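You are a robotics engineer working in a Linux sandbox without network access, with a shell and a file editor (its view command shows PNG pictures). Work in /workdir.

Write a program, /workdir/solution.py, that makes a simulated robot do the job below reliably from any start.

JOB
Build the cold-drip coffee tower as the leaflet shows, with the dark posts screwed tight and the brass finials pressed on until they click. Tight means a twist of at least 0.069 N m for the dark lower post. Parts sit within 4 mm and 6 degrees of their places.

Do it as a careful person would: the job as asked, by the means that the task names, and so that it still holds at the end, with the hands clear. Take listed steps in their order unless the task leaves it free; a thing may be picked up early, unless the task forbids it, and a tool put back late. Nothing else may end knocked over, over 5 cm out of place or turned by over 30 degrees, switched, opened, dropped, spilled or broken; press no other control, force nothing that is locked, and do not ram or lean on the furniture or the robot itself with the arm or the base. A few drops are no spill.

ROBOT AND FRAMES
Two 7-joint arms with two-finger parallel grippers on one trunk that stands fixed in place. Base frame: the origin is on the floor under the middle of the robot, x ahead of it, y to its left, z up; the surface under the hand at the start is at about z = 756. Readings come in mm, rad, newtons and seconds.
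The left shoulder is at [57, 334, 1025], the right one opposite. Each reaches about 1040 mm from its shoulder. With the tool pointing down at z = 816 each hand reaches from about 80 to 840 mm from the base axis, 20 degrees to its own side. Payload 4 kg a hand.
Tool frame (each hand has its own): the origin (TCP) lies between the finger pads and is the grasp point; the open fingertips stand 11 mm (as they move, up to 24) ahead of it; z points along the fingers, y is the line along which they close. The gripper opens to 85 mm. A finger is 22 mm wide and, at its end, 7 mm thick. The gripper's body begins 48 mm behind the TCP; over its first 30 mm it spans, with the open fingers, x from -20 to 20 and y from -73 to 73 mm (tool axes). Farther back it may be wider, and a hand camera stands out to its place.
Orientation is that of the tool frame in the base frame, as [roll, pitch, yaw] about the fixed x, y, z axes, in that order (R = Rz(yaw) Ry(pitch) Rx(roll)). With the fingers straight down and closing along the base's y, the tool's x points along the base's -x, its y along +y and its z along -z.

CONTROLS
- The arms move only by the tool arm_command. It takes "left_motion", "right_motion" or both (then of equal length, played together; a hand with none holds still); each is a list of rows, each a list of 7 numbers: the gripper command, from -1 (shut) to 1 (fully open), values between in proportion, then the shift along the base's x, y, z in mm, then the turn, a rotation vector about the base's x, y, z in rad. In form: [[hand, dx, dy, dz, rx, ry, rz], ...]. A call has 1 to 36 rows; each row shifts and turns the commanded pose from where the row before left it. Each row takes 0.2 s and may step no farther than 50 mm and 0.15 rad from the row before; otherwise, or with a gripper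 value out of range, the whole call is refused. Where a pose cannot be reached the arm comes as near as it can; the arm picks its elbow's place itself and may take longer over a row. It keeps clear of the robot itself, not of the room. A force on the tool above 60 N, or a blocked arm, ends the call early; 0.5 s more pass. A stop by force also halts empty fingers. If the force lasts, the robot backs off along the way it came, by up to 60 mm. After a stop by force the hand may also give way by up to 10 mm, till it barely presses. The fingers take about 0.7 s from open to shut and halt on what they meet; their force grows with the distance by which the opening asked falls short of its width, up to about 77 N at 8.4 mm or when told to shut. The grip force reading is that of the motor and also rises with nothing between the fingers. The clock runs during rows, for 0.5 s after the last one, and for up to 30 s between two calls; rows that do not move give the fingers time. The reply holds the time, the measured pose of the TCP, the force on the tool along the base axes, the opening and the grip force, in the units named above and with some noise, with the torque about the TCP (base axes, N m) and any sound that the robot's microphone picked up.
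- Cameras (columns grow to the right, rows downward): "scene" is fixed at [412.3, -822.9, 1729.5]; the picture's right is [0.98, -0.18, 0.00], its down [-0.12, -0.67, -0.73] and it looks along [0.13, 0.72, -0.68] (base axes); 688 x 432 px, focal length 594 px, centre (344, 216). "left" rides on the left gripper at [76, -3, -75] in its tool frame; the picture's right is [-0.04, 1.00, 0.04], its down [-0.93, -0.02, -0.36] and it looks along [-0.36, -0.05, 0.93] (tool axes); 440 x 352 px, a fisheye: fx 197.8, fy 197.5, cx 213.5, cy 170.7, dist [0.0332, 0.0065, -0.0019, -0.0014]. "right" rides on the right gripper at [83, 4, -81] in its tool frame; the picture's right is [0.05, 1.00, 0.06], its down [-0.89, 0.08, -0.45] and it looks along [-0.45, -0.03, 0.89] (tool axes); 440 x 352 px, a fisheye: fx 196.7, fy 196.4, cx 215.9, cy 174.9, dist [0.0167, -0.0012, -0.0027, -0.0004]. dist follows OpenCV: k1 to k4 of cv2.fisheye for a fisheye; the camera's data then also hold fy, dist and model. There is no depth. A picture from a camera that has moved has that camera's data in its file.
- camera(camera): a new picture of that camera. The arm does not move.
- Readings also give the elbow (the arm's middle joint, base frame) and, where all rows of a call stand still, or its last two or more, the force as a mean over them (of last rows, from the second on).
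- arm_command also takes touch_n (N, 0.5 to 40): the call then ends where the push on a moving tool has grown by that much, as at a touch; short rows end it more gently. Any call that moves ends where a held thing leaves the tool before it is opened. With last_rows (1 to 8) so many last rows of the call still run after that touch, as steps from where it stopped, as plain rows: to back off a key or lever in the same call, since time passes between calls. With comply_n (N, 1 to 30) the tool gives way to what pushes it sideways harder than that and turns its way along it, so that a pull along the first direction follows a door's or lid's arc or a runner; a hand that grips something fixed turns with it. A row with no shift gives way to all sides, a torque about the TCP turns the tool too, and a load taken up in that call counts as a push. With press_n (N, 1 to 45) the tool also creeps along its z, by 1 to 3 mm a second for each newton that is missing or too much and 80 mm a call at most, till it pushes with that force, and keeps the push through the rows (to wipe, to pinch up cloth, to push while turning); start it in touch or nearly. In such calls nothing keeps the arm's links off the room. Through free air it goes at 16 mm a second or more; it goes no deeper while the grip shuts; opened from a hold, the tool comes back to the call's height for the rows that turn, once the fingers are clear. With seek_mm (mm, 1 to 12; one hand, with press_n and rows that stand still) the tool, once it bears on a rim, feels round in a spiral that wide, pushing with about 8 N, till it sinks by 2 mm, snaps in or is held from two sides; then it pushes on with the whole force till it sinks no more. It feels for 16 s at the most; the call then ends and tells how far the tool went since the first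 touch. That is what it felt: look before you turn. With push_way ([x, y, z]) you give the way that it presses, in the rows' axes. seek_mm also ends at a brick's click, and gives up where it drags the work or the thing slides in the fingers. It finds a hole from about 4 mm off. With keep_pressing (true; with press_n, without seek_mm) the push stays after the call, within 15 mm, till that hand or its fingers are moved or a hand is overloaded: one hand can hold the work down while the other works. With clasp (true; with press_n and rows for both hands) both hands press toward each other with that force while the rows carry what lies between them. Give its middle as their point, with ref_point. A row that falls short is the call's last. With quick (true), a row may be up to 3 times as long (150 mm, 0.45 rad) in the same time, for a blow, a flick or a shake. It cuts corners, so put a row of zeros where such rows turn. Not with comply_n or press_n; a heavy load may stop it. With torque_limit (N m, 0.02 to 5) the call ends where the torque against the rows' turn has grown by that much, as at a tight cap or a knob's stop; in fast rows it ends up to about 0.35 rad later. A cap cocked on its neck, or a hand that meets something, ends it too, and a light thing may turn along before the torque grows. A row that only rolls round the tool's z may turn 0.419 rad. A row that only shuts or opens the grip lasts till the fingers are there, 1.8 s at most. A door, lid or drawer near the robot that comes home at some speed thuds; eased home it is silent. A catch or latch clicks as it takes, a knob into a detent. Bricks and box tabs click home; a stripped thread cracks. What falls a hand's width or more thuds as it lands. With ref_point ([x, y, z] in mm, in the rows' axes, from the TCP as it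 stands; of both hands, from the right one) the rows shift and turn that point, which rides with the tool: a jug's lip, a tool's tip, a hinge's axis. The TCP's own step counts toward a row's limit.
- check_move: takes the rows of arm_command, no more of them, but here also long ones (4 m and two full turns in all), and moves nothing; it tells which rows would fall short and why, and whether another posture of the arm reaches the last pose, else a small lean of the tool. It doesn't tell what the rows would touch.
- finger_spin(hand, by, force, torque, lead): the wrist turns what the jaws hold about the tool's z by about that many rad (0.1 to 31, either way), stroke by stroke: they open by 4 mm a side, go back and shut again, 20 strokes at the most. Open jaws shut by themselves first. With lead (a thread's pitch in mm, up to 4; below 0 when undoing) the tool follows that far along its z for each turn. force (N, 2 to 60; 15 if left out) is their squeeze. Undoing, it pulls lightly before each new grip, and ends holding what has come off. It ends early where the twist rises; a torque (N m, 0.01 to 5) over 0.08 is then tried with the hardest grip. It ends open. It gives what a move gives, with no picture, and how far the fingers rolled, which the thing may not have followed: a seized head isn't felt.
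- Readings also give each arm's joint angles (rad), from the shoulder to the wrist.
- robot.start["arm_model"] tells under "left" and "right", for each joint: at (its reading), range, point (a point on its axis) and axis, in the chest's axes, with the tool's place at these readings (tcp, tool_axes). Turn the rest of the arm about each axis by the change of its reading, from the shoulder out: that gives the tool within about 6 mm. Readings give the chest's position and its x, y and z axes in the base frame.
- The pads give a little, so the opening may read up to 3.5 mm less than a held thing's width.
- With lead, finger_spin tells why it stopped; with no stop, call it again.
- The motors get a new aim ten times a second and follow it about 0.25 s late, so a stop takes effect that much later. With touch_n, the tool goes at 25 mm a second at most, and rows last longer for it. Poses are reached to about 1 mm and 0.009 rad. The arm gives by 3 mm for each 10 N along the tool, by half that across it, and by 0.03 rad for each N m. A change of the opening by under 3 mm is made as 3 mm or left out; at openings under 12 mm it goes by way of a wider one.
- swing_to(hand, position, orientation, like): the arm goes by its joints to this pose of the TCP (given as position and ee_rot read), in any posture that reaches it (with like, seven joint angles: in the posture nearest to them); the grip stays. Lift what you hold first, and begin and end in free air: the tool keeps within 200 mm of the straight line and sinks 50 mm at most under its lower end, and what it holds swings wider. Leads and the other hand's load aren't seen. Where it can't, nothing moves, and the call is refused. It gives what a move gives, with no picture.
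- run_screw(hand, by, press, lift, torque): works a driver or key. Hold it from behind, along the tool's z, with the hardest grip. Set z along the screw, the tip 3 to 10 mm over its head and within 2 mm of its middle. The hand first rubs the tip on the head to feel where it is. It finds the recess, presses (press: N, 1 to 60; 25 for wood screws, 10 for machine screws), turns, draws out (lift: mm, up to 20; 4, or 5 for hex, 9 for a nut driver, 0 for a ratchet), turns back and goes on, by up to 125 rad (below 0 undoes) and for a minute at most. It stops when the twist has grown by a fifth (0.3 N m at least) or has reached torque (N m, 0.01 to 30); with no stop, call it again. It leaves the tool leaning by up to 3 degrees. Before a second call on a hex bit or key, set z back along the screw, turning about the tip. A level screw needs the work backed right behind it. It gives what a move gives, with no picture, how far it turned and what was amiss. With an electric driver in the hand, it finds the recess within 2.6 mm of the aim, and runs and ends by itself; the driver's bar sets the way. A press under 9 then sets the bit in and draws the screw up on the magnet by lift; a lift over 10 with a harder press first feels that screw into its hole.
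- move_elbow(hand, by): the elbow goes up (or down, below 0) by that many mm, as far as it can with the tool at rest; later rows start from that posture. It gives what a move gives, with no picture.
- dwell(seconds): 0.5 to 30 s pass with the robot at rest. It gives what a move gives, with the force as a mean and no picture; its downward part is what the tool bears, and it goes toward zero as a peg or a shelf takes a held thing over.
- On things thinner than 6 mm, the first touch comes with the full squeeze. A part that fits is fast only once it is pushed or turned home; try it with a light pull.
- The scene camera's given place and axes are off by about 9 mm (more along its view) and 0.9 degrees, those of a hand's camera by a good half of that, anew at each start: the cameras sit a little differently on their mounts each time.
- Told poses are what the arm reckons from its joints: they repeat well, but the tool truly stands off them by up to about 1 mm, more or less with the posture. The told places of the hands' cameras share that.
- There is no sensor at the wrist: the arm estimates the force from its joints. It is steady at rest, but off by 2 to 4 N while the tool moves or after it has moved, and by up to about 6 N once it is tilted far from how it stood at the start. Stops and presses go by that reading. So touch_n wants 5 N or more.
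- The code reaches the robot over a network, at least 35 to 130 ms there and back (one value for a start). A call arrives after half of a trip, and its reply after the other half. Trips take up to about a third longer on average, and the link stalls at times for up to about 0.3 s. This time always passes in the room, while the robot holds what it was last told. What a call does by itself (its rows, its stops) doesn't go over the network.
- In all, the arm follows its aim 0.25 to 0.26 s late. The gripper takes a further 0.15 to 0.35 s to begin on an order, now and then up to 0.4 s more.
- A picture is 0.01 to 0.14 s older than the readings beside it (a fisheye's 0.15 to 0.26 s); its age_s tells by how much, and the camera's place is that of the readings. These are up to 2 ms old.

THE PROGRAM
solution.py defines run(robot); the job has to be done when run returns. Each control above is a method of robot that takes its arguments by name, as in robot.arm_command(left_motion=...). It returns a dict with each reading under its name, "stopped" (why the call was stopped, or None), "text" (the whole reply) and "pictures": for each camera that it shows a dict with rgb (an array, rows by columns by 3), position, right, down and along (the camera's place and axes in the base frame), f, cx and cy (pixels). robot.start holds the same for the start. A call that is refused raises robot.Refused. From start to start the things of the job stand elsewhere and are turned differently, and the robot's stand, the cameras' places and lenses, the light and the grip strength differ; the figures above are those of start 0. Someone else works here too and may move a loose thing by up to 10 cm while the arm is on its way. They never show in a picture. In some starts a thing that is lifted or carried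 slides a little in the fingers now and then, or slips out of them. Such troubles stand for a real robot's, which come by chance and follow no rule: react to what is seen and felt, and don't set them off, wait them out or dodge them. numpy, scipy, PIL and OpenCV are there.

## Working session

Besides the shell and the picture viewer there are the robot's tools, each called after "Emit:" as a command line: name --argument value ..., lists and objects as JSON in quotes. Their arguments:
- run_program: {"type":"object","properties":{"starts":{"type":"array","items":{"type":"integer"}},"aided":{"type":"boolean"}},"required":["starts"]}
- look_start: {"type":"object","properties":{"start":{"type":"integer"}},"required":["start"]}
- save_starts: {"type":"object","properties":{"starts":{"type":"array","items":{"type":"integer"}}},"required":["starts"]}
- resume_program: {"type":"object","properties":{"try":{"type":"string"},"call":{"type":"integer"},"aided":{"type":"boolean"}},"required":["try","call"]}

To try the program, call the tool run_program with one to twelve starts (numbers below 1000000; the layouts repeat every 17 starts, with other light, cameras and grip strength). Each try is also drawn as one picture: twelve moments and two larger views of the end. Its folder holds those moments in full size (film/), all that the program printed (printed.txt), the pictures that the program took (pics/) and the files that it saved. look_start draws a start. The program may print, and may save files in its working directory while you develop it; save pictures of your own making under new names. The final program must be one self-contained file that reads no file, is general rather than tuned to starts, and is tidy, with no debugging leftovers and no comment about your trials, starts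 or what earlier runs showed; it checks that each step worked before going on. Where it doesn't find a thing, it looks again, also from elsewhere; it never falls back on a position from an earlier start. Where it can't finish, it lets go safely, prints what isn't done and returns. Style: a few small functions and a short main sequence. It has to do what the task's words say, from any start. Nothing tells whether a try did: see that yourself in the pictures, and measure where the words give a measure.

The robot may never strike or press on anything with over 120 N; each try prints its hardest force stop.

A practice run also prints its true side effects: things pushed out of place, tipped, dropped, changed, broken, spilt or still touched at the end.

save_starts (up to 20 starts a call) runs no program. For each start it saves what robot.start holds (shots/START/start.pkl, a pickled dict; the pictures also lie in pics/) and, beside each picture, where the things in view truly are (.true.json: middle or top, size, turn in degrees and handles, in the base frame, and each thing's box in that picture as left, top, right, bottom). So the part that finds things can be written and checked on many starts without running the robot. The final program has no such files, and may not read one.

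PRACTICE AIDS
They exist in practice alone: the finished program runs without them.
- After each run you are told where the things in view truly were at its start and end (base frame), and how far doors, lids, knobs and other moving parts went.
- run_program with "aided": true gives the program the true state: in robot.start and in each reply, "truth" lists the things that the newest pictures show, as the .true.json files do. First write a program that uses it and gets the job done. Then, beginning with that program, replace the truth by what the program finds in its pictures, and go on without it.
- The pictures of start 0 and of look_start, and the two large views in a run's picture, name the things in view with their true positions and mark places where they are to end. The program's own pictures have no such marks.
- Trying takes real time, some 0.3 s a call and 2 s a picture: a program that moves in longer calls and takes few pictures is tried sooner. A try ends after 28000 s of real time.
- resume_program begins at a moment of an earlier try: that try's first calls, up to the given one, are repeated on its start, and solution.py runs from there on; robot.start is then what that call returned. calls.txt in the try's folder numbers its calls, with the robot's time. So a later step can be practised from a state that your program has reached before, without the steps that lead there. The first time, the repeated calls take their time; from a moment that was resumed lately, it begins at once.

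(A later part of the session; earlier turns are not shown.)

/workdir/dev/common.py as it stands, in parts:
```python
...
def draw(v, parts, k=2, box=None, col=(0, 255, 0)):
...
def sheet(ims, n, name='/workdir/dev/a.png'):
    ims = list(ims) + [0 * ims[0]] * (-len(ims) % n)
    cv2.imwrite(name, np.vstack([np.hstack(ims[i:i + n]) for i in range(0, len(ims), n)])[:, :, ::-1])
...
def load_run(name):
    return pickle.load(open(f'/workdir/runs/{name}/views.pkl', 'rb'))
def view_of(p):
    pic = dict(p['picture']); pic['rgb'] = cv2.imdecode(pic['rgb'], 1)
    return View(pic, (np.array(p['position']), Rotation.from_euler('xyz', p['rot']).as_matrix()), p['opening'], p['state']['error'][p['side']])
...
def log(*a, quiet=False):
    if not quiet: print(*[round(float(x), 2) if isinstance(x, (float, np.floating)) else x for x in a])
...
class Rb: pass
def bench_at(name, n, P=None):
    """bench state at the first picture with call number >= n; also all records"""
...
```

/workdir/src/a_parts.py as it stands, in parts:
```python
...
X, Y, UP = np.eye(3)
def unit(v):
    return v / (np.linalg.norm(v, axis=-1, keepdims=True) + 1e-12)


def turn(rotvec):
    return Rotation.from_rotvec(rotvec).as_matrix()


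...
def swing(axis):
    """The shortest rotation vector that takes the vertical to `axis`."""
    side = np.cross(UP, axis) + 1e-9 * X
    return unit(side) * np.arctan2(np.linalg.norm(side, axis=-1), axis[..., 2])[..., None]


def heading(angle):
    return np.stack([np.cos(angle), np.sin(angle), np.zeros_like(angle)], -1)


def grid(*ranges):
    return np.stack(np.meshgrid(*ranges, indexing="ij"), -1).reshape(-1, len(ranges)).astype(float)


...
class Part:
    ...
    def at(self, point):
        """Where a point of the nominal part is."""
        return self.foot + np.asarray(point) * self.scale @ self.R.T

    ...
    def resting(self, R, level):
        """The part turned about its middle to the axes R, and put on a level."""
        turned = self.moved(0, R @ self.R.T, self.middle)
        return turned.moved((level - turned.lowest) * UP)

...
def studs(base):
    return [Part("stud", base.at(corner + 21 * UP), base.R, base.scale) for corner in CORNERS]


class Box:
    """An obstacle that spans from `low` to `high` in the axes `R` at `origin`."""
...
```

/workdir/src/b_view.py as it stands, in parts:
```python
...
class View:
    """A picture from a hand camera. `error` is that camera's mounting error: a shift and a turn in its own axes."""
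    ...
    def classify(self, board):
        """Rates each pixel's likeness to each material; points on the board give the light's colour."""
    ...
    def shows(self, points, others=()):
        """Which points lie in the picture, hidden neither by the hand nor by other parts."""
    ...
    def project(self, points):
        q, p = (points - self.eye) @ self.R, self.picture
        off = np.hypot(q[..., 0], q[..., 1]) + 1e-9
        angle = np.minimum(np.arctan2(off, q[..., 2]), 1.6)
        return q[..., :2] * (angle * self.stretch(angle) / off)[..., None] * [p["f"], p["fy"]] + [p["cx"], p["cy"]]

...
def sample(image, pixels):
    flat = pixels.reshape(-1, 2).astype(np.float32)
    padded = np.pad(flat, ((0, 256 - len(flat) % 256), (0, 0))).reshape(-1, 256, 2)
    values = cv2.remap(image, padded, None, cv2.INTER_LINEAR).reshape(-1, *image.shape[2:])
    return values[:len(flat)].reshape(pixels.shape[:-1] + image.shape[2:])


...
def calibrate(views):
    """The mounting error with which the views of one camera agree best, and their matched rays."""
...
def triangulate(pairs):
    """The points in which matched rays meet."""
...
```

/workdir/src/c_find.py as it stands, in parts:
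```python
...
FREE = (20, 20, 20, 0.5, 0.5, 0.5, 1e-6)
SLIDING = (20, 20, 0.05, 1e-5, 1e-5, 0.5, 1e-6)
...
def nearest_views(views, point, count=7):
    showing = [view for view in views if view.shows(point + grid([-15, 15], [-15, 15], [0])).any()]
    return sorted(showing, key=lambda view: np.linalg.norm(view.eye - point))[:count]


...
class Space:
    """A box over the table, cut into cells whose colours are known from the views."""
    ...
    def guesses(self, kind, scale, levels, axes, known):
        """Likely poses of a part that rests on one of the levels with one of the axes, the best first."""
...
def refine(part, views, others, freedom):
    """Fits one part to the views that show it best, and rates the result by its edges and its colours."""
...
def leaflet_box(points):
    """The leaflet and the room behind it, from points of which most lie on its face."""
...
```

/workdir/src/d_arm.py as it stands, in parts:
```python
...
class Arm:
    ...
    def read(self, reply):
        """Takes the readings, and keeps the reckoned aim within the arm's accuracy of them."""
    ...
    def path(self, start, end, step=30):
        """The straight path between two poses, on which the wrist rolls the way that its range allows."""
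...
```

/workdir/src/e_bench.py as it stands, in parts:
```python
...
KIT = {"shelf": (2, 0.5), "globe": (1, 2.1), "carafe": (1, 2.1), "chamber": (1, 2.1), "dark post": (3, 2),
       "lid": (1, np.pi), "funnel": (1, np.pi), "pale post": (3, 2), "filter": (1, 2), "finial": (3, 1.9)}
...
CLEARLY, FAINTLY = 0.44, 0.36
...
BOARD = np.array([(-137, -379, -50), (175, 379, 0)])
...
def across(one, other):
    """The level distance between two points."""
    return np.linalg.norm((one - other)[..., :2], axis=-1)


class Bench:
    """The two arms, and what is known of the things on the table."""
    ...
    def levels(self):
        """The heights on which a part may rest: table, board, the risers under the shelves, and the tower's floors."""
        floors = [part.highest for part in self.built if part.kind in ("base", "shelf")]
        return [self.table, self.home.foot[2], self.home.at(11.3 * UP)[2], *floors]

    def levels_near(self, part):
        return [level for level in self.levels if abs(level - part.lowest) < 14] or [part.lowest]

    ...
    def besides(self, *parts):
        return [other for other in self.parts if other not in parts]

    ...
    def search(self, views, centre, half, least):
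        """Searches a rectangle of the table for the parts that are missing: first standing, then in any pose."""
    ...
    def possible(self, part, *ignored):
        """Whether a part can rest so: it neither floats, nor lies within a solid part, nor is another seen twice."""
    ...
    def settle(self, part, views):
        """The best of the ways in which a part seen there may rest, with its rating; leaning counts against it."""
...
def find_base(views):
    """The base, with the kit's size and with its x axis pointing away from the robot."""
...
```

View /workdir/dev/a.png

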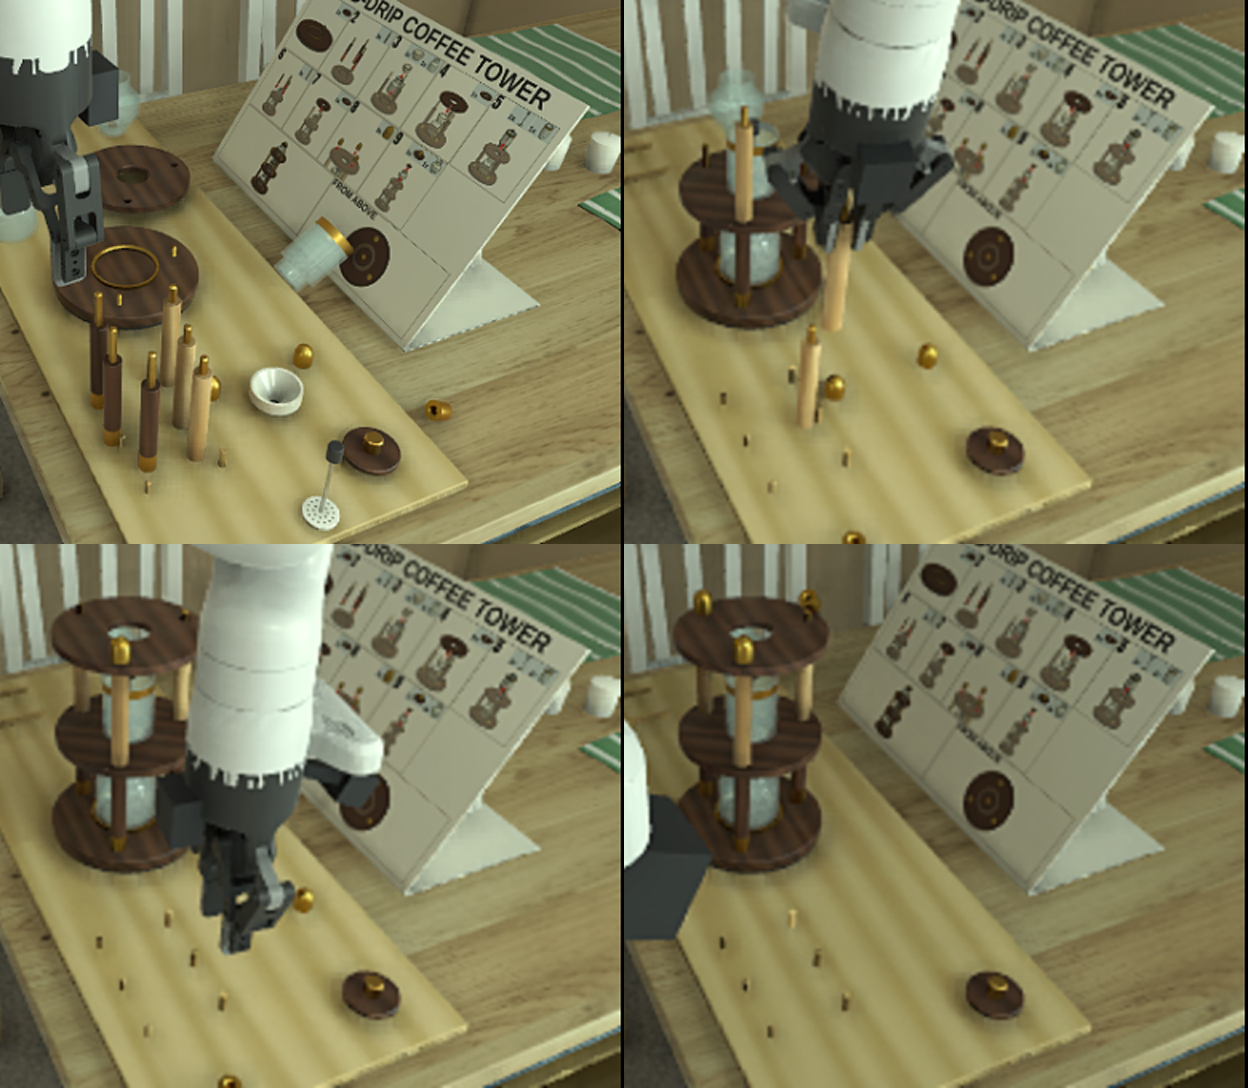

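```bash
cd /workdir/runs/029_start93; ls pics | grep png | awk -F_ '$1>=600 && $1<=720' | tr '\n' ' '; echo; awk '$1>675 && $1<730' calls.txt | awk '{printf "%s:%s:%s ", $1,$2,substr($4,1,3)}'; cat pics/645_right.json | tr -d '\n ' | cut -c1-900
```

```text
600_right.png 602_right.png 606_right.png 608_right.png 610_right.png 612_right.png 614_right.png 616_right.png 618_right.png 620_right.png 622_right.png 624_right.png 627_right.png 629_right.png 631_right.png 633_right.png 635_right.png 637_right.png 640_right.png 643_right.png 650_right.png 652_right.png 654_right.png 656_right.png 658_right.png 660_right.png 665_left.png 667_left.png 669_left.png 675_right.png 679_right.png 681_right.png 683_right.png 685_right.png 687_right.png 689_right.png 691_right.png 693_right.png 695_right.png 697_right.png 700_right.png 703_right.png 708_right.png 717_right.png 
676:1957.3:cam 677:1961.1:arm 678:1961.2:cam 679:1965.1:arm 680:1965.2:cam 681:1969.1:arm 682:1969.2:cam 683:1973.1:arm 684:1973.1:cam 685:1977.0:arm 686:1977.1:cam 687:1980.9:arm 688:1981.0:cam 689:1985.0:arm 690:1985.1:cam 691:1989.0:arm 692:1989.0:cam 693:1995.4:arm 694:1995.5:cam 695:1997.6:arm 696:1999.4:arm 697:1999.5:cam 698:2002.4:arm 699:2006.4:arm 700:2006.5:cam 701:2008.5:arm 702:2009.9:arm 703:2013.4:arm 704:2030.2:arm 705:2032.4:arm 706:2032.4:cam 707:2033.9:arm 708:2035.8:arm 709:2039.3:arm 710:2046.4:arm 711:2063.8:arm 712:2065.4:arm 713:2067.4:arm 714:2071.9:arm 715:2071.9:cam 716:2075.8:arm 717:2075.9:cam 718:2079.7:arm 719:2079.8:cam 720:2081.4:arm 721:2082.4:arm 722:2083.7:arm 723:2083.7:cam 724:2087.6:arm 725:2087.7:cam 726:2091.5:arm 727:2091.6:cam 728:2093.7:arm 729:2093.7:cam cat: pics/645_right.json: No such file or directory
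```

```bash
cd /workdir; cat > dev/cl.py <<'E'
# cl.py run a b [cols]: sheet of the pictures taken by calls a..b of a clean run
import sys,glob,cv2,numpy as np,os
run,a,b=sys.argv[1],int(sys.argv[2]),int(sys.argv[3]); cols=int(sys.argv[4]) if sys.argv[4:] else 4
only=list(map(int,sys.argv[5].split(','))) if sys.argv[5:] else None
d=f'/workdir/runs/{run}'
cams=[int(l.split()[0]) for l in open(d+'/calls.txt') if 'camera' in l]
pics=sorted([p for p in glob.glob(d+'/pics/*.png') if not os.path.basename(p).startswith('000')],key=lambda p:int(os.path.basename(p).split('_')[0]))
print(len(cams),len(pics))
ims=[]
for c,p in zip(cams,pics):
    if a<=c<=b and (not only or c in only):
        im=cv2.imread(p)[::-1,::-1]; im=cv2.resize(im[40:280,100:340],(1280//cols,1280//cols),interpolation=cv2.INTER_CUBIC)
        cv2.putText(im,f'{c} {os.path.basename(p)[:-4]}',(4,16),0,0.5,(0,255,255),1); ims.append(im)
ims+=[0*ims[0]]*(-len(ims)%cols)
cv2.imwrite('/workdir/dev/a.png',np.vstack([np.hstack(ims[i:i+cols]) for i in range(0,len(ims),cols)]))
E
python dev/cl.py 029_start93 640 730 4 643,645,648,651,656,664,670,672,674,694,697,700,706,715,717,719
```

```text
562 562
```

View /workdir/dev/a.png

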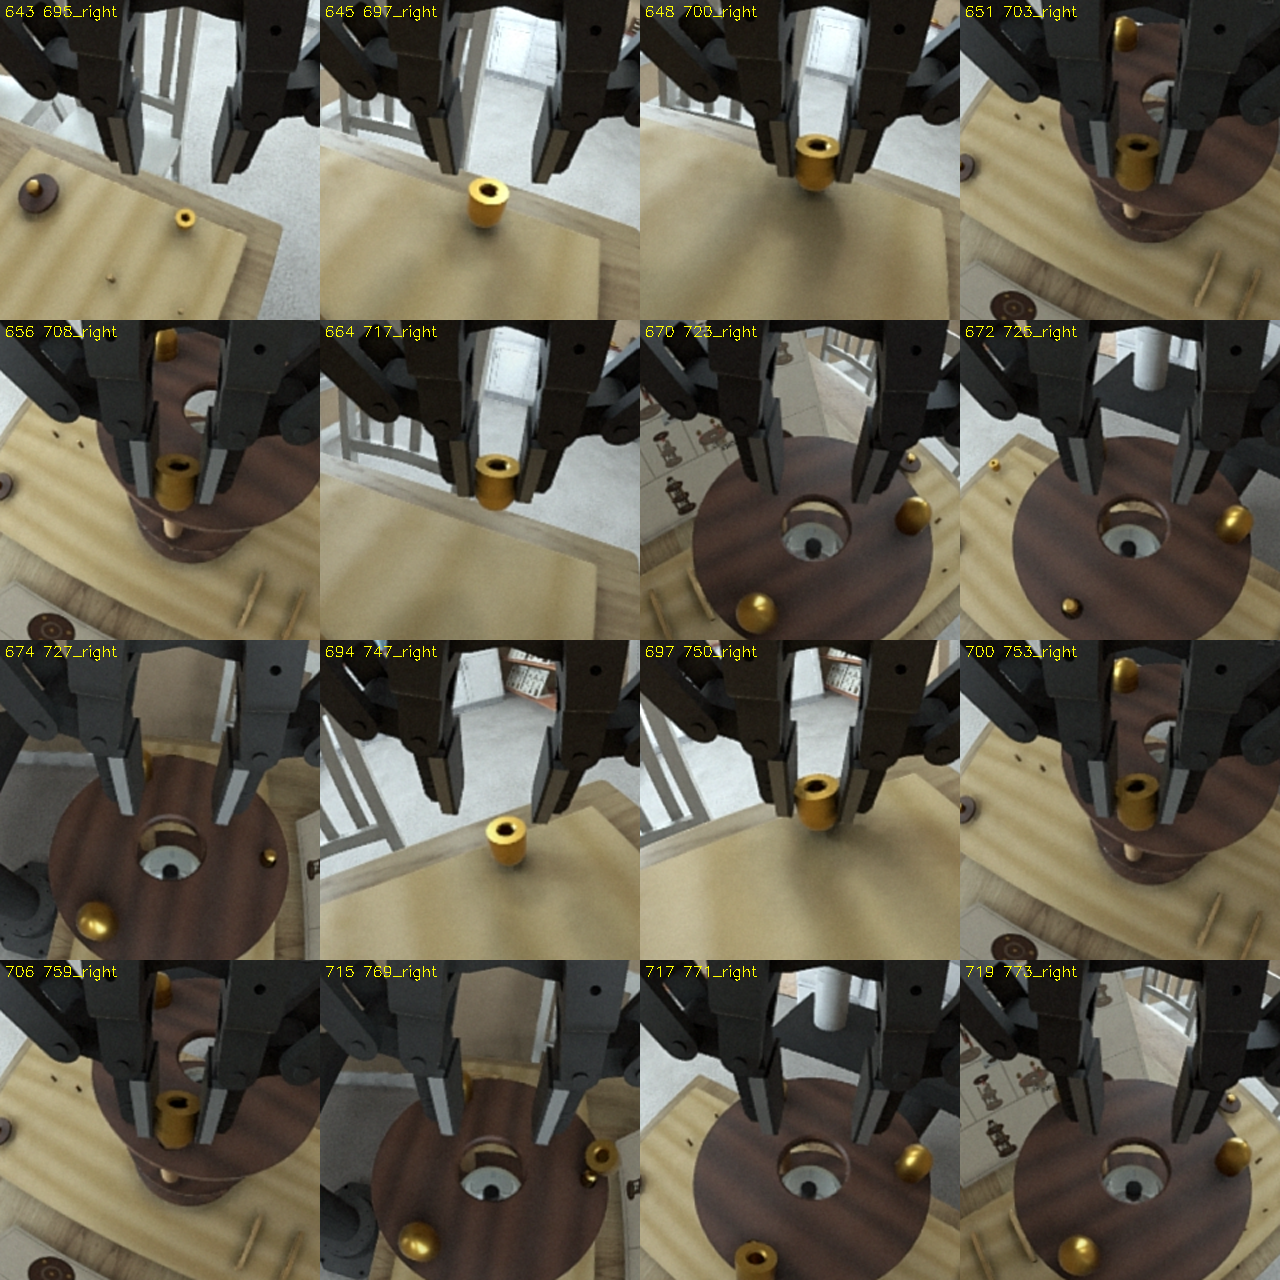

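```bash
cd /workdir; awk '$1>50 && $1<100' runs/029_start93/calls.txt | awk '{printf "%s:%s:%s ", $1,$2,substr($4,1,3)}'; cat runs/029_start93/pics/700_right.json | tr -d '\n ' | cut -c1-700; echo; python dev/cl.py 029_start93 58 92 4
```

```text
51:143.5:arm 52:143.6:cam 53:147.9:arm 54:149.7:swi 55:180.8:arm 56:181.6:swi 57:186.6:arm 58:186.7:cam 59:190.5:arm 60:190.6:cam 61:194.4:arm 62:194.5:cam 63:202.6:arm 64:202.7:cam 65:204.7:arm 66:206.6:arm 67:206.7:cam 68:209.7:arm 69:215.9:arm 70:216.0:cam 71:217.3:arm 72:219.9:arm 73:223.5:arm 74:240.2:arm 75:257.0:arm 76:273.8:arm 77:275.2:arm 78:278.0:arm 79:283.6:arm 80:283.7:cam 81:287.7:arm 82:287.8:cam 83:291.6:arm 84:291.7:cam 85:301.2:arm 86:301.3:cam 87:305.3:arm 88:306.7:arm 89:306.8:cam 90:309.6:arm 91:313.6:arm 92:313.7:cam 93:315.0:arm 94:318.5:arm 95:319.6:arm 96:321.8:arm 97:324.7:arm 98:324.8:cam 99:328.6:arm {"position":[519.7,-360.4,851.6],"right":[0.9631,0.2198,-0.1557],"down":[0.2619,-0.6296,0.7314],"along":[0.0627,-0.7452,-0.6639],"f":193.4,"cx":211.9,"cy":165.4,"fy":193.1,"dist":[0.0509,0.0135,-0.0039,-0.0013],"model":"fisheye","age_s":0.227}

562 562
```

View /workdir/dev/a.png

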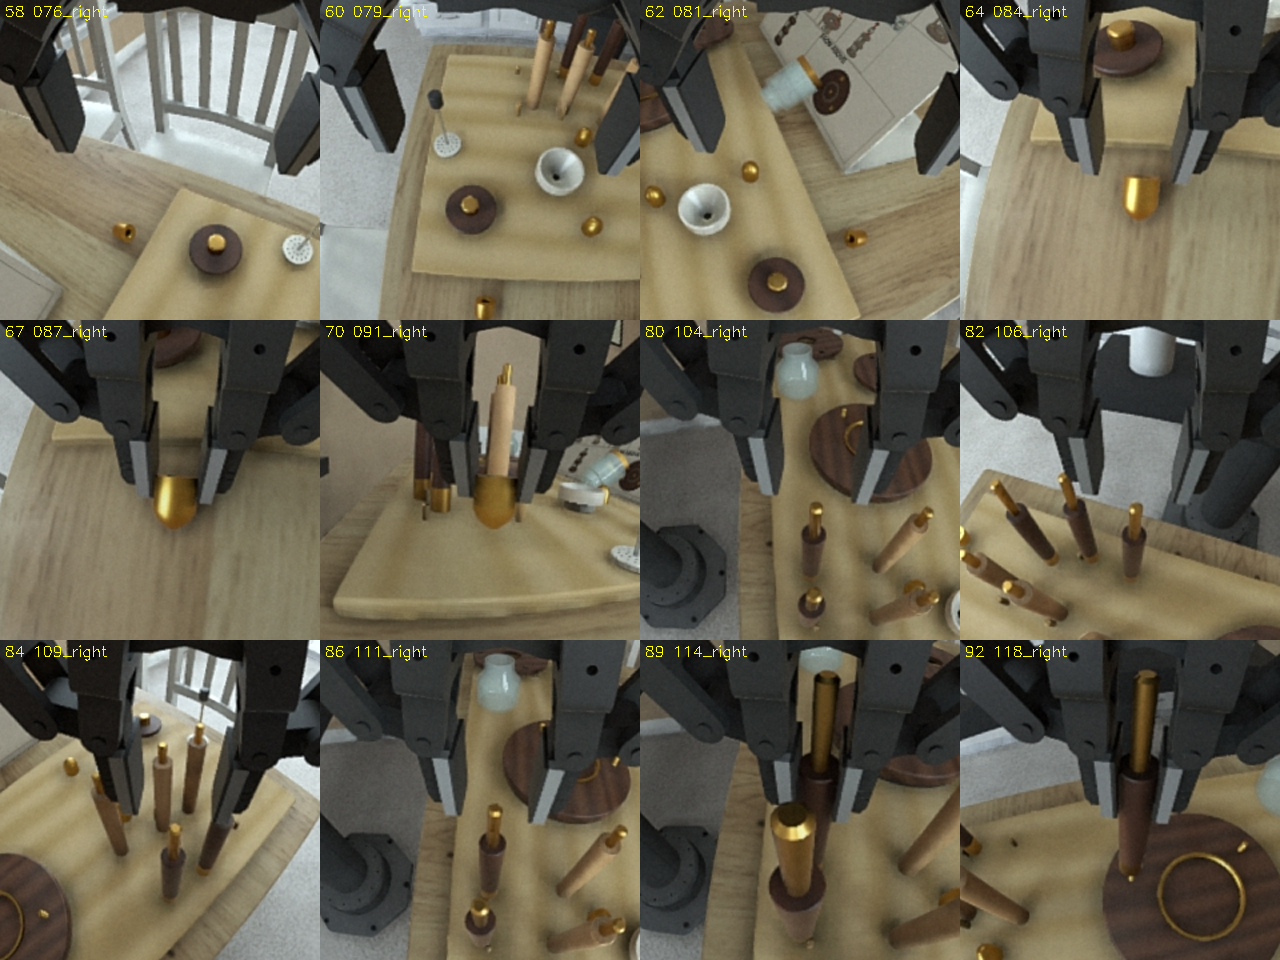

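Emit:
save_starts --starts '[93]'

```text
shots/93: start.pkl, pics/000_scene.true.json, pics/000_right.true.json, pics/000_left.true.json
```

```bash
cd /workdir/dev; cat t5.py; cat >> common.py <<'E'
def load_clean(name, opening=lambda n: 85):
    """views of a clean run (tool pose from the camera's), by call number"""
    import os
    d = f'/workdir/runs/{name}'; st = pickle.load(open(f"/workdir/shots/{name.split('start')[1]}/start.pkl", 'rb')); mount = {}
    for s in ('left', 'right'):
        p = st['pictures'][s]; R = Rotation.from_euler('xyz', st[s + '_ee_rot']).as_matrix()
        mount[s] = (np.array(p['position']) - st[s + '_position']) @ R, R.T @ np.array([p['right'], p['down'], p['along']]).T
    cams = [int(l.split()[0]) for l in open(d + '/calls.txt') if 'camera' in l]
    pics = sorted([p for p in glob.glob(d + '/pics/*.png') if not os.path.basename(p).startswith('000')], key=lambda p: int(os.path.basename(p).split('_')[0]))
    def view(n, err=None, opening=85):
        f = pics[cams.index(n)]; p = json.load(open(f[:-3] + 'json')); p['rgb'] = cv2.imread(f)[:, :, ::-1].copy(); s = 'left' if 'left' in os.path.basename(f) else 'right'
        R = Rotation.from_matrix(np.array([p['right'], p['down'], p['along']]).T @ mount[s][1].T).as_matrix()
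        v = View(p, (np.array(p['position']) - R @ mount[s][0], R), opening, np.zeros(6) if err is None else err[s]); v.side = s; v.n = n
        return v
    return st, cams, view
def clean_bench(name):
    st, cams, view = load_clean(name); r = Rb(); r.start = st; B = Bench(r)
    lines = [l.split() for l in open(f'/workdir/runs/{name}/calls.txt')]; last = [int(l[0]) for l in lines if l[3] == 'swing_to'][5]
    V = [view(n) for n in cams if n < last]; pairs = []
    for a in B.arms: a.camera_error, m = calibrate([v for v in V if v.side == a.side]); pairs += m
    B.home = find_base(V); origin, R = B.home.foot, B.home.R; points = triangulate(pairs); u, v, z = ((points - origin) @ R).T
    B.table = origin[2] + np.median(z[(np.hypot(u, v) < 500) & (abs(z + 12) < 7)])
    B.fixed = [Box(origin, R, *BOARD * B.home.scale), leaflet_box(points[(np.hypot(u, v) < 600) & (u > 150) & (abs(z - 185) < 165)])]
    B.built, B.loose = [B.home, *studs(B.home)], []
    B.search(V, origin + 40 * X, (340, 500), CLEARLY)
    B.risers = [part.foot for part in B.loose if part.kind == "shelf"]
    B.fixed += [replace(part, kind="peg") for part in B.loose if "post" in part.kind and part.upright]
    E = {a.side: a.camera_error for a in B.arms}
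    def look(n, opening=85):
        v = view(n, E, opening); v.classify(B.home.at(grid(*np.linspace(*BOARD, 30)[1:-1, :2].T, [0]))); return v
    return B, V, look
E
cat > q93.py <<'E'
from common import *
B,V,look=clean_bench('029_start93')
pickle.dump(dict(home=B.home.__dict__,table=B.table,fixed=[f.__dict__ for f in B.fixed],loose=[p.__dict__ for p in B.loose],E={a.side:a.camera_error for a in B.arms}),open('b93.pkl','wb'))
for t in json.load(open('/workdir/shots/93/pics/000_scene.true.json')):
    if 'finial' in t['name']: print(t)
f=[p for p in B.loose if p.kind=='finial' and not p.upright][0]; print(f.middle,f.axis,B.table,B.home.scale)
W=[look(n) for n in (58,60,62)]
s,sc=B.settle(f,W); print(s.middle,s.axis,sc)
ims=[]
for sign in (1,-1):
    for name,views in (('survey',V),('near',W),('close',[look(64,33)])):
        p,q=refine(s.resting(turn(swing(sign*s.axis)),B.table),views,B.besides(f),SLIDING); print(sign,name,p.middle,p.axis,q)
        if name!='survey': ims+=[draw(v,[p],8 if name=='near' else 4,(p.middle,140)) for v in views]
sheet(ims,4)
E
OMP_NUM_THREADS=1 python q93.py
```

```text
"""offline survey check: finds vs. the start truth"""
from common import *
import re, multiprocessing as mp, io, contextlib
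def one(name):
    import common
    B, P = bench_at(name, 0)
    V = survey_views(B, P)
    was = list(B.loose); B.loose = []; B.fixed = B.fixed[:2]; B.built = B.built[:4]
    out = []
    def log(*a, quiet=False): out.append(a)
    common.log = log; t0 = time.process_time()
    B.search(V, B.home.foot + 40 * X, (340, 500), CLEARLY)
    s = f"{name} n={len(B.loose)} cpu {time.process_time()-t0:.0f} "
    for a in out:
        near = min([np.linalg.norm(w.middle - a[2]) for w in was if w.kind == a[1]], default=999)
        if a[4] < 0.55 or near > 2 or a[3] > 1: s += f"| {a[1]} {np.round(a[2])} t{a[3]:.0f} {a[4]:.2f} d{near:.0f}"
    return s
if __name__ == '__main__':
    names = [d.split('/')[-2] for a in sys.argv[1:] for d in sorted(glob.glob(f'/workdir/runs/{a}*/views.pkl'))]
    with mp.Pool(min(8, mp.cpu_count())) as p:
        for s in p.imap(one, names): print(s, flush=True)
  found finial [ 794.28 -424.33  776.46] 52.75 0.55 
  found chamber [ 816.92 -201.47  801.39] 53.36 0.52 Traceback (most recent call last):
  File "/workdir/dev/q93.py", line 5, in <module>
    if 'finial' in t['name']: print(t)
                   ~^^^^^^^^
TypeError: string indices must be integers, not 'str'
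```

View /workdir/dev/a.png

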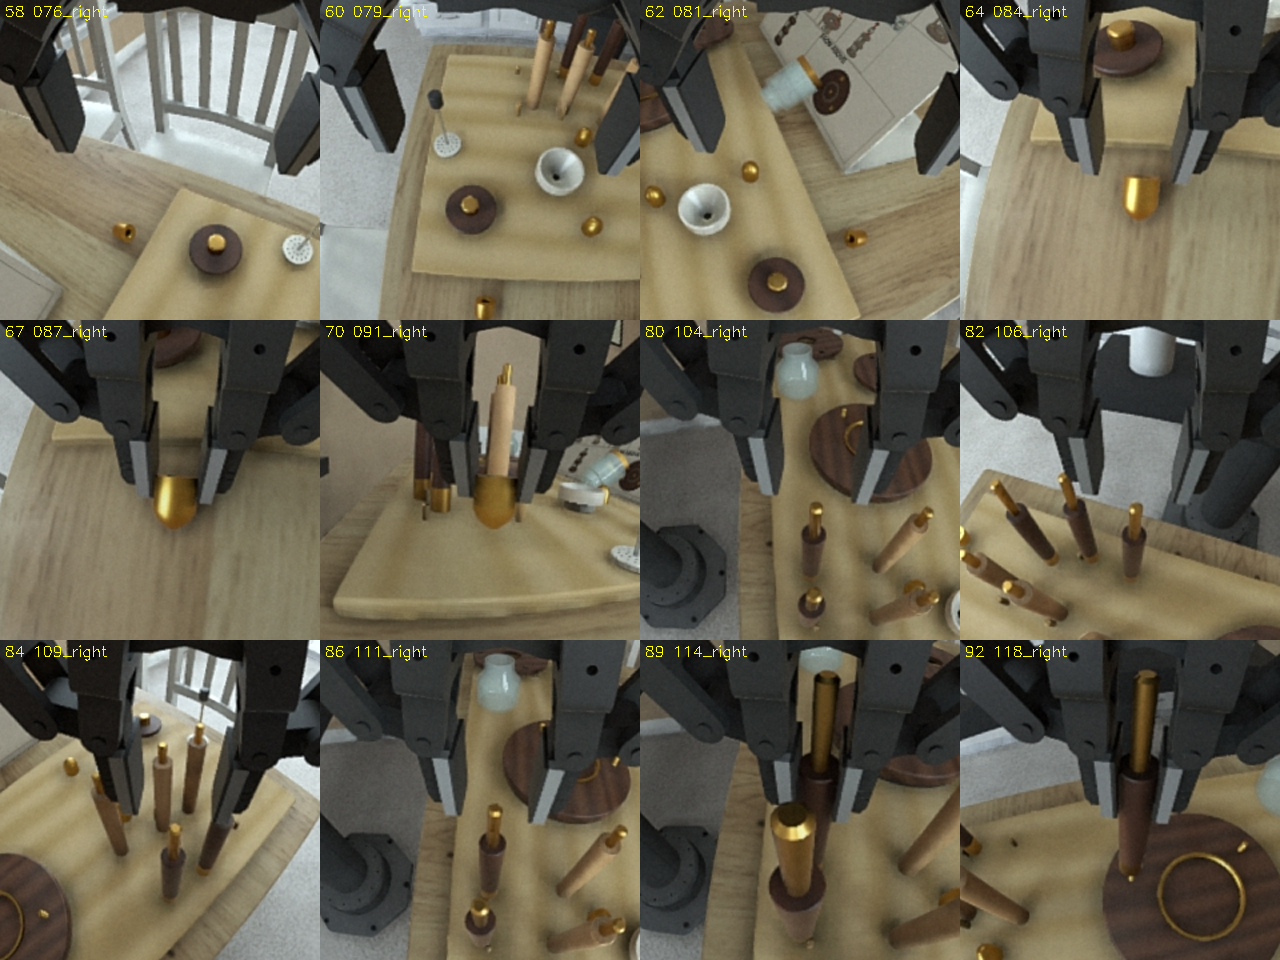

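```bash
cd /workdir/dev; python - <<'E'
import json
d=json.load(open('/workdir/shots/93/pics/000_scene.true.json')); print(d.keys())
for k,v in d.items():
    if isinstance(v,list):
        for t in v:
            if 'finial' in str(t): print(t)
E
sed -i '/^for t in json/,+1d' q93.py; OMP_NUM_THREADS=1 python q93.py
```

```text
dict_keys(['time_s', 'things'])
{'name': 'brass finial', 'centre': [614.0, -304.0, 784.0], 'size': [20.0, 20.0, 23.0], 'yaw': 157.0, 'tilt': 0, 'foot_top_z': [773.0, 796.0], 'box': [411, 318, 418, 336]}
{'name': 'brass finial', 'centre': [723.0, -312.0, 784.0], 'size': [20.0, 20.0, 23.0], 'yaw': -112.0, 'tilt': 0, 'foot_top_z': [773.0, 796.0], 'box': [467, 297, 481, 314]}
  found finial [ 794.28 -424.33  776.46] 52.75 0.55 
  found chamber [ 816.92 -201.47  801.39] 53.36 0.52 
[ 794.28 -424.33  776.46] [-0.78  0.15  0.61] 763.1561542807577 0.9845539943682277
[ 795.37 -424.75  775.67] [-0.85  0.14  0.51] 0.5243232782365701
1 survey [ 793.92 -424.25  777.01] [-0.84  0.19  0.51] 0.6866477489432897
1 near [ 794.59 -424.69  777.01] [-0.85  0.13  0.51] 0.6524953202203573
1 close [ 795.51 -424.57  777.01] [-0.85  0.12  0.51] 0.28129544946777324
-1 survey [ 800.67 -425.65  773.04] [ 0.85 -0.15 -0.51] 0.618139586420151
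-1 near [ 801.61 -425.76  773.04] [ 0.85 -0.11 -0.51] 0.6628955384072616
-1 close [ 797.02 -425.18  773.04] [ 0.86 -0.09 -0.51] 0.17281170351606878
```

View /workdir/dev/a.png

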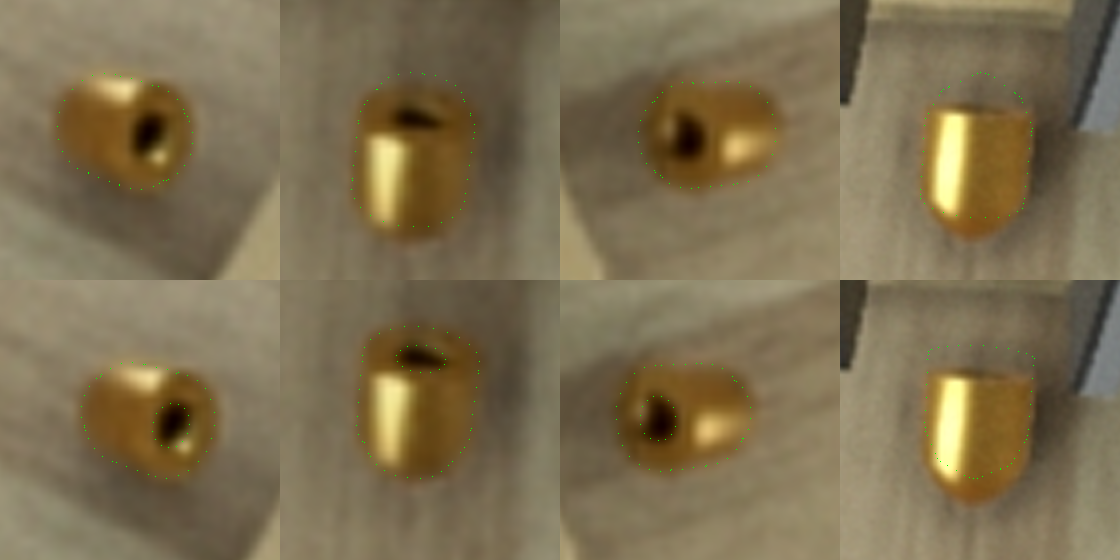

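```bash
cd /workdir/dev; python - <<'E'
import json,glob,pickle,collections
seen=collections.defaultdict(set)
for f in glob.glob('/workdir/shots/*/pics/*.true.json'):
    for t in json.load(open(f))['things']:
        if t.get('tilt'): seen[t['name']].add((int(f.split('/')[3]),t['tilt'],tuple(t['centre'])))
for k,v in seen.items(): print(k,sorted(v)[:14])
E
cd ..; grep -h 'finial' runs/0[12]*/log.txt | grep 'found' | grep -v '~' | awk '{$1="";print}' | grep -v ' 0.0 0\.[0-9]* T' | cut -c1-110 | head -n 40; nproc; ls runs/*/views.pkl | wc -l
```

```text
glass brew chamber [(8, 46, (822.0, -202.0, 802.0)), (9, 41, (838.0, -65.0, 801.0)), (93, 54, (817.0, -202.0, 800.0))]
china funnel [(5, 23, (672.0, -215.0, 767.0)), (14, 22, (731.0, -228.0, 767.0))]
brass finial [(16, 94, (339.0, -328.0, 765.0))]
 found finial [ 338.5 -327.7 764.9] 90.0 0.54 T[ 0.5 -0.3 0.1]t94
 found finial [ 483.2 -130.5 765.3] 90.0 0.4 T[-0.2 -0.5 0.7]t90
 found finial [ 789.8 -425.1 770.9] 90.0 0.4 T?
 found finial [519.4 50.1 767.9] 90.0 0.55 T?
 found finial [ 541. -140.7 767.9] 90.0 0.58 T?
 found finial [ 800.1 -427.7 770.3] 90.0 0.55 T?
 found finial [ 852.8 -510.4 770.3] 90.0 0.66 T?
 found finial [ 592. -252.5 785.1] 90.0 0.64 T[ 0. -0.5 0.9]t90
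 found finial [ 354.3 -330.9 765.6] 90.0 0.56 T[-0.3 -0.1 -0.6]t94
 found finial [ 792.2 -426.8 771.2] 90.0 0.51 T?
 found finial [ 346.7 -329.3 764.7] 90.0 0.55 T?
 found finial [ 790.7 -425.5 771.1] 90.0 0.61 T?
 found finial [ 355.8 -330.8 764.9] 90.0 0.48 T?
 found finial [ 573.2 -306.8 798.6] 12.31 0.36 T?
 found finial [ 577.4 -309.1 797.1] 4.59 0.38 T?
 found finial [ 798.1 -425.6 771.2] 90.0 0.55 T?
2
82
```

```bash
cd /workdir/dev; cat > fl.py <<'E'
"""collect finial observations"""
from common import *
import re, os
out=[]; rng=np.random.default_rng(0)
def keep(B): return dict(home=B.home.__dict__,table=B.table,risers=B.risers,built=[p.__dict__ for p in B.built],loose=[p.__dict__ for p in B.loose])
def pack(V): return [(v.picture,v.tool,v.opening,v.error) for v in V]
for f in sorted(glob.glob('/workdir/runs/0[12]*/views.pkl')):
    name=f.split('/')[-2]
    if name<'019': continue
    try: P=load_run(name); B,_=bench_at(name,0,P)
    except Exception as e: continue
    ns=sorted({int(m) for m in re.findall(r'^\[(\d+)\] ~? +revisit finial',open(f[:-9]+'log.txt').read(),re.M)})
    c=0
    for n in ns:
        Q=[p for p in P if p['n']<=n][-3:]
        B,_=bench_at(name,Q[0]['n'],P)
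        for k,p in enumerate(B.loose):
            if p.kind=='finial' and across(p.middle,np.array(Q[1]['position']))<150 and (not p.upright or (c<2 and rng.random()<0.12)):
                c+=p.upright; out.append((name,n,keep(B),k,pack([view_of(q) for q in Q])))
    B,_=bench_at(name,0,P)
    for k,p in enumerate(B.loose):
        if p.kind=='finial' and (not p.upright or rng.random()<0.12) and not P[0]['state']['built']:
            out.append((name,0,keep(B),k,pack(nearest_views([view_of(q) for q in P if not q['state']['built']],p.middle))))
B,V,look=clean_bench('029_start93')
k=[k for k,p in enumerate(B.loose) if p.kind=='finial' and not p.upright][0]
out.append(('029_start93',0,keep(B),k,pack(nearest_views(V,B.loose[k].middle))))
out.append(('029_start93',62,keep(B),k,pack([look(n) for n in (58,60,62)])))
B.loose=[p for p in B.loose if p.kind in('lid','globe')]+[Part('finial',np.array([521,-462,B.home.foot[2]]),np.eye(3),B.home.scale)]
for ns in ((627,629,631),(633,635,637),(639,641,643),(682,684,686),(688,690,692)):
    W=[look(n,33) for n in ns]
    sp=Space(W,[440,-540,B.table],[600,-400,B.table+60]); g=next(sp.guesses('finial',B.home.scale,B.levels[1:2],UP[None],[]),None)
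    print(ns,g and g.foot)
    if g: B.loose[-1]=g; out.append(('029_start93',ns[-1],keep(B),len(B.loose)-1,pack(W)))
pickle.dump(out,open('finials.pkl','wb')); print(len(out))
E
OMP_NUM_THREADS=1 python fl.py
```

```text
  found finial [ 794.28 -424.33  776.46] 52.75 0.55 
  found chamber [ 816.92 -201.47  801.39] 53.36 0.52 
(627, 629, 631) [ 528. -464.  774.]
(633, 635, 637) [ 528. -464.  774.]
(639, 641, 643) [ 528. -464.  774.]
(682, 684, 686) [ 524. -460.  774.]
(688, 690, 692) [ 524. -460.  774.]
158
```

```bash
cd /workdir/dev; ls -la finials.pkl; diff -r ../src ../old/src_029 && echo same; cat > fm.py <<'E'
"""all settle candidates for the finial observations, with hole contrasts"""
from common import *
import multiprocessing as mp
KIT['finial']=(3,np.pi)
D=pickle.load(open('finials.pkl','rb'))
def unpack(d):
    name,n,S,k,V=d
    B=object.__new__(Bench); B.home=Part(**S['home']); B.table=S['table']; B.risers=S['risers']; B.built=[Part(**p) for p in S['built']]; B.loose=[Part(**p) for p in S['loose']]
    V=[View(*v) for v in V]
    for v in V: v.classify(B.home.at(grid(*np.linspace(*BOARD, 30)[1:-1, :2].T, [0])))
    return B,B.loose[k],V
def contrasts(finial,views,others):
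    points = finial.at(np.vstack([np.zeros(3), 6.8 * heading(np.arange(6) * np.pi / 3)])); out=[]
    for view in views:
        facing = unit(finial.foot - view.eye) @ finial.axis
        if facing > 0.2 and view.shows(points,others).all():
            hole, *rim = sample(view.smooth, view.project(points)).mean(-1)
            out.append((facing,np.log(np.median(rim)/hole),np.linalg.norm(finial.foot - view.eye)))
    return out
def one(i):
    B,part,views=unpack(D[i])
    round_about = heading(np.arctan2(*part.axis[1::-1]) + np.arange(8) * np.pi / 4)
    leaning = [part.axis, -part.axis, *unit(UP + 0.37 * round_about)]
    ways = ('up',[UP], SLIDING), ('flat',round_about, SLIDING), ('lean',leaning, FREE), ('down',[-UP],SLIDING), ('dome',unit(round_about-0.6*UP),SLIDING), ('domefree',[*unit(round_about-0.6*UP),-UP],FREE)
    out=[]
    for tag,axes,freedom in ways:
        for axis, level in itertools.product(axes, B.levels_near(part)):
            seen, score = refine(part.resting(turn(swing(axis)), level), views, B.besides(part), freedom)
            if B.possible(seen,part): out.append((tag,seen.middle,seen.axis,score,contrasts(seen,views,B.besides(part))))
    return D[i][0],D[i][1],part.middle,part.axis,out
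if __name__=='__main__':
    with mp.Pool(2) as p: R=p.map(one,range(len(D)))
    pickle.dump(R,open('fm.pkl','wb'))
E
time OMP_NUM_THREADS=1 timeout 570 python fm.py
```

```text
-rw-r--r-- 1 agent agent 265724591 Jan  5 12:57 finials.pkl
same
real	7m6.743s
user	13m24.339s
sys	0m1.033s
```

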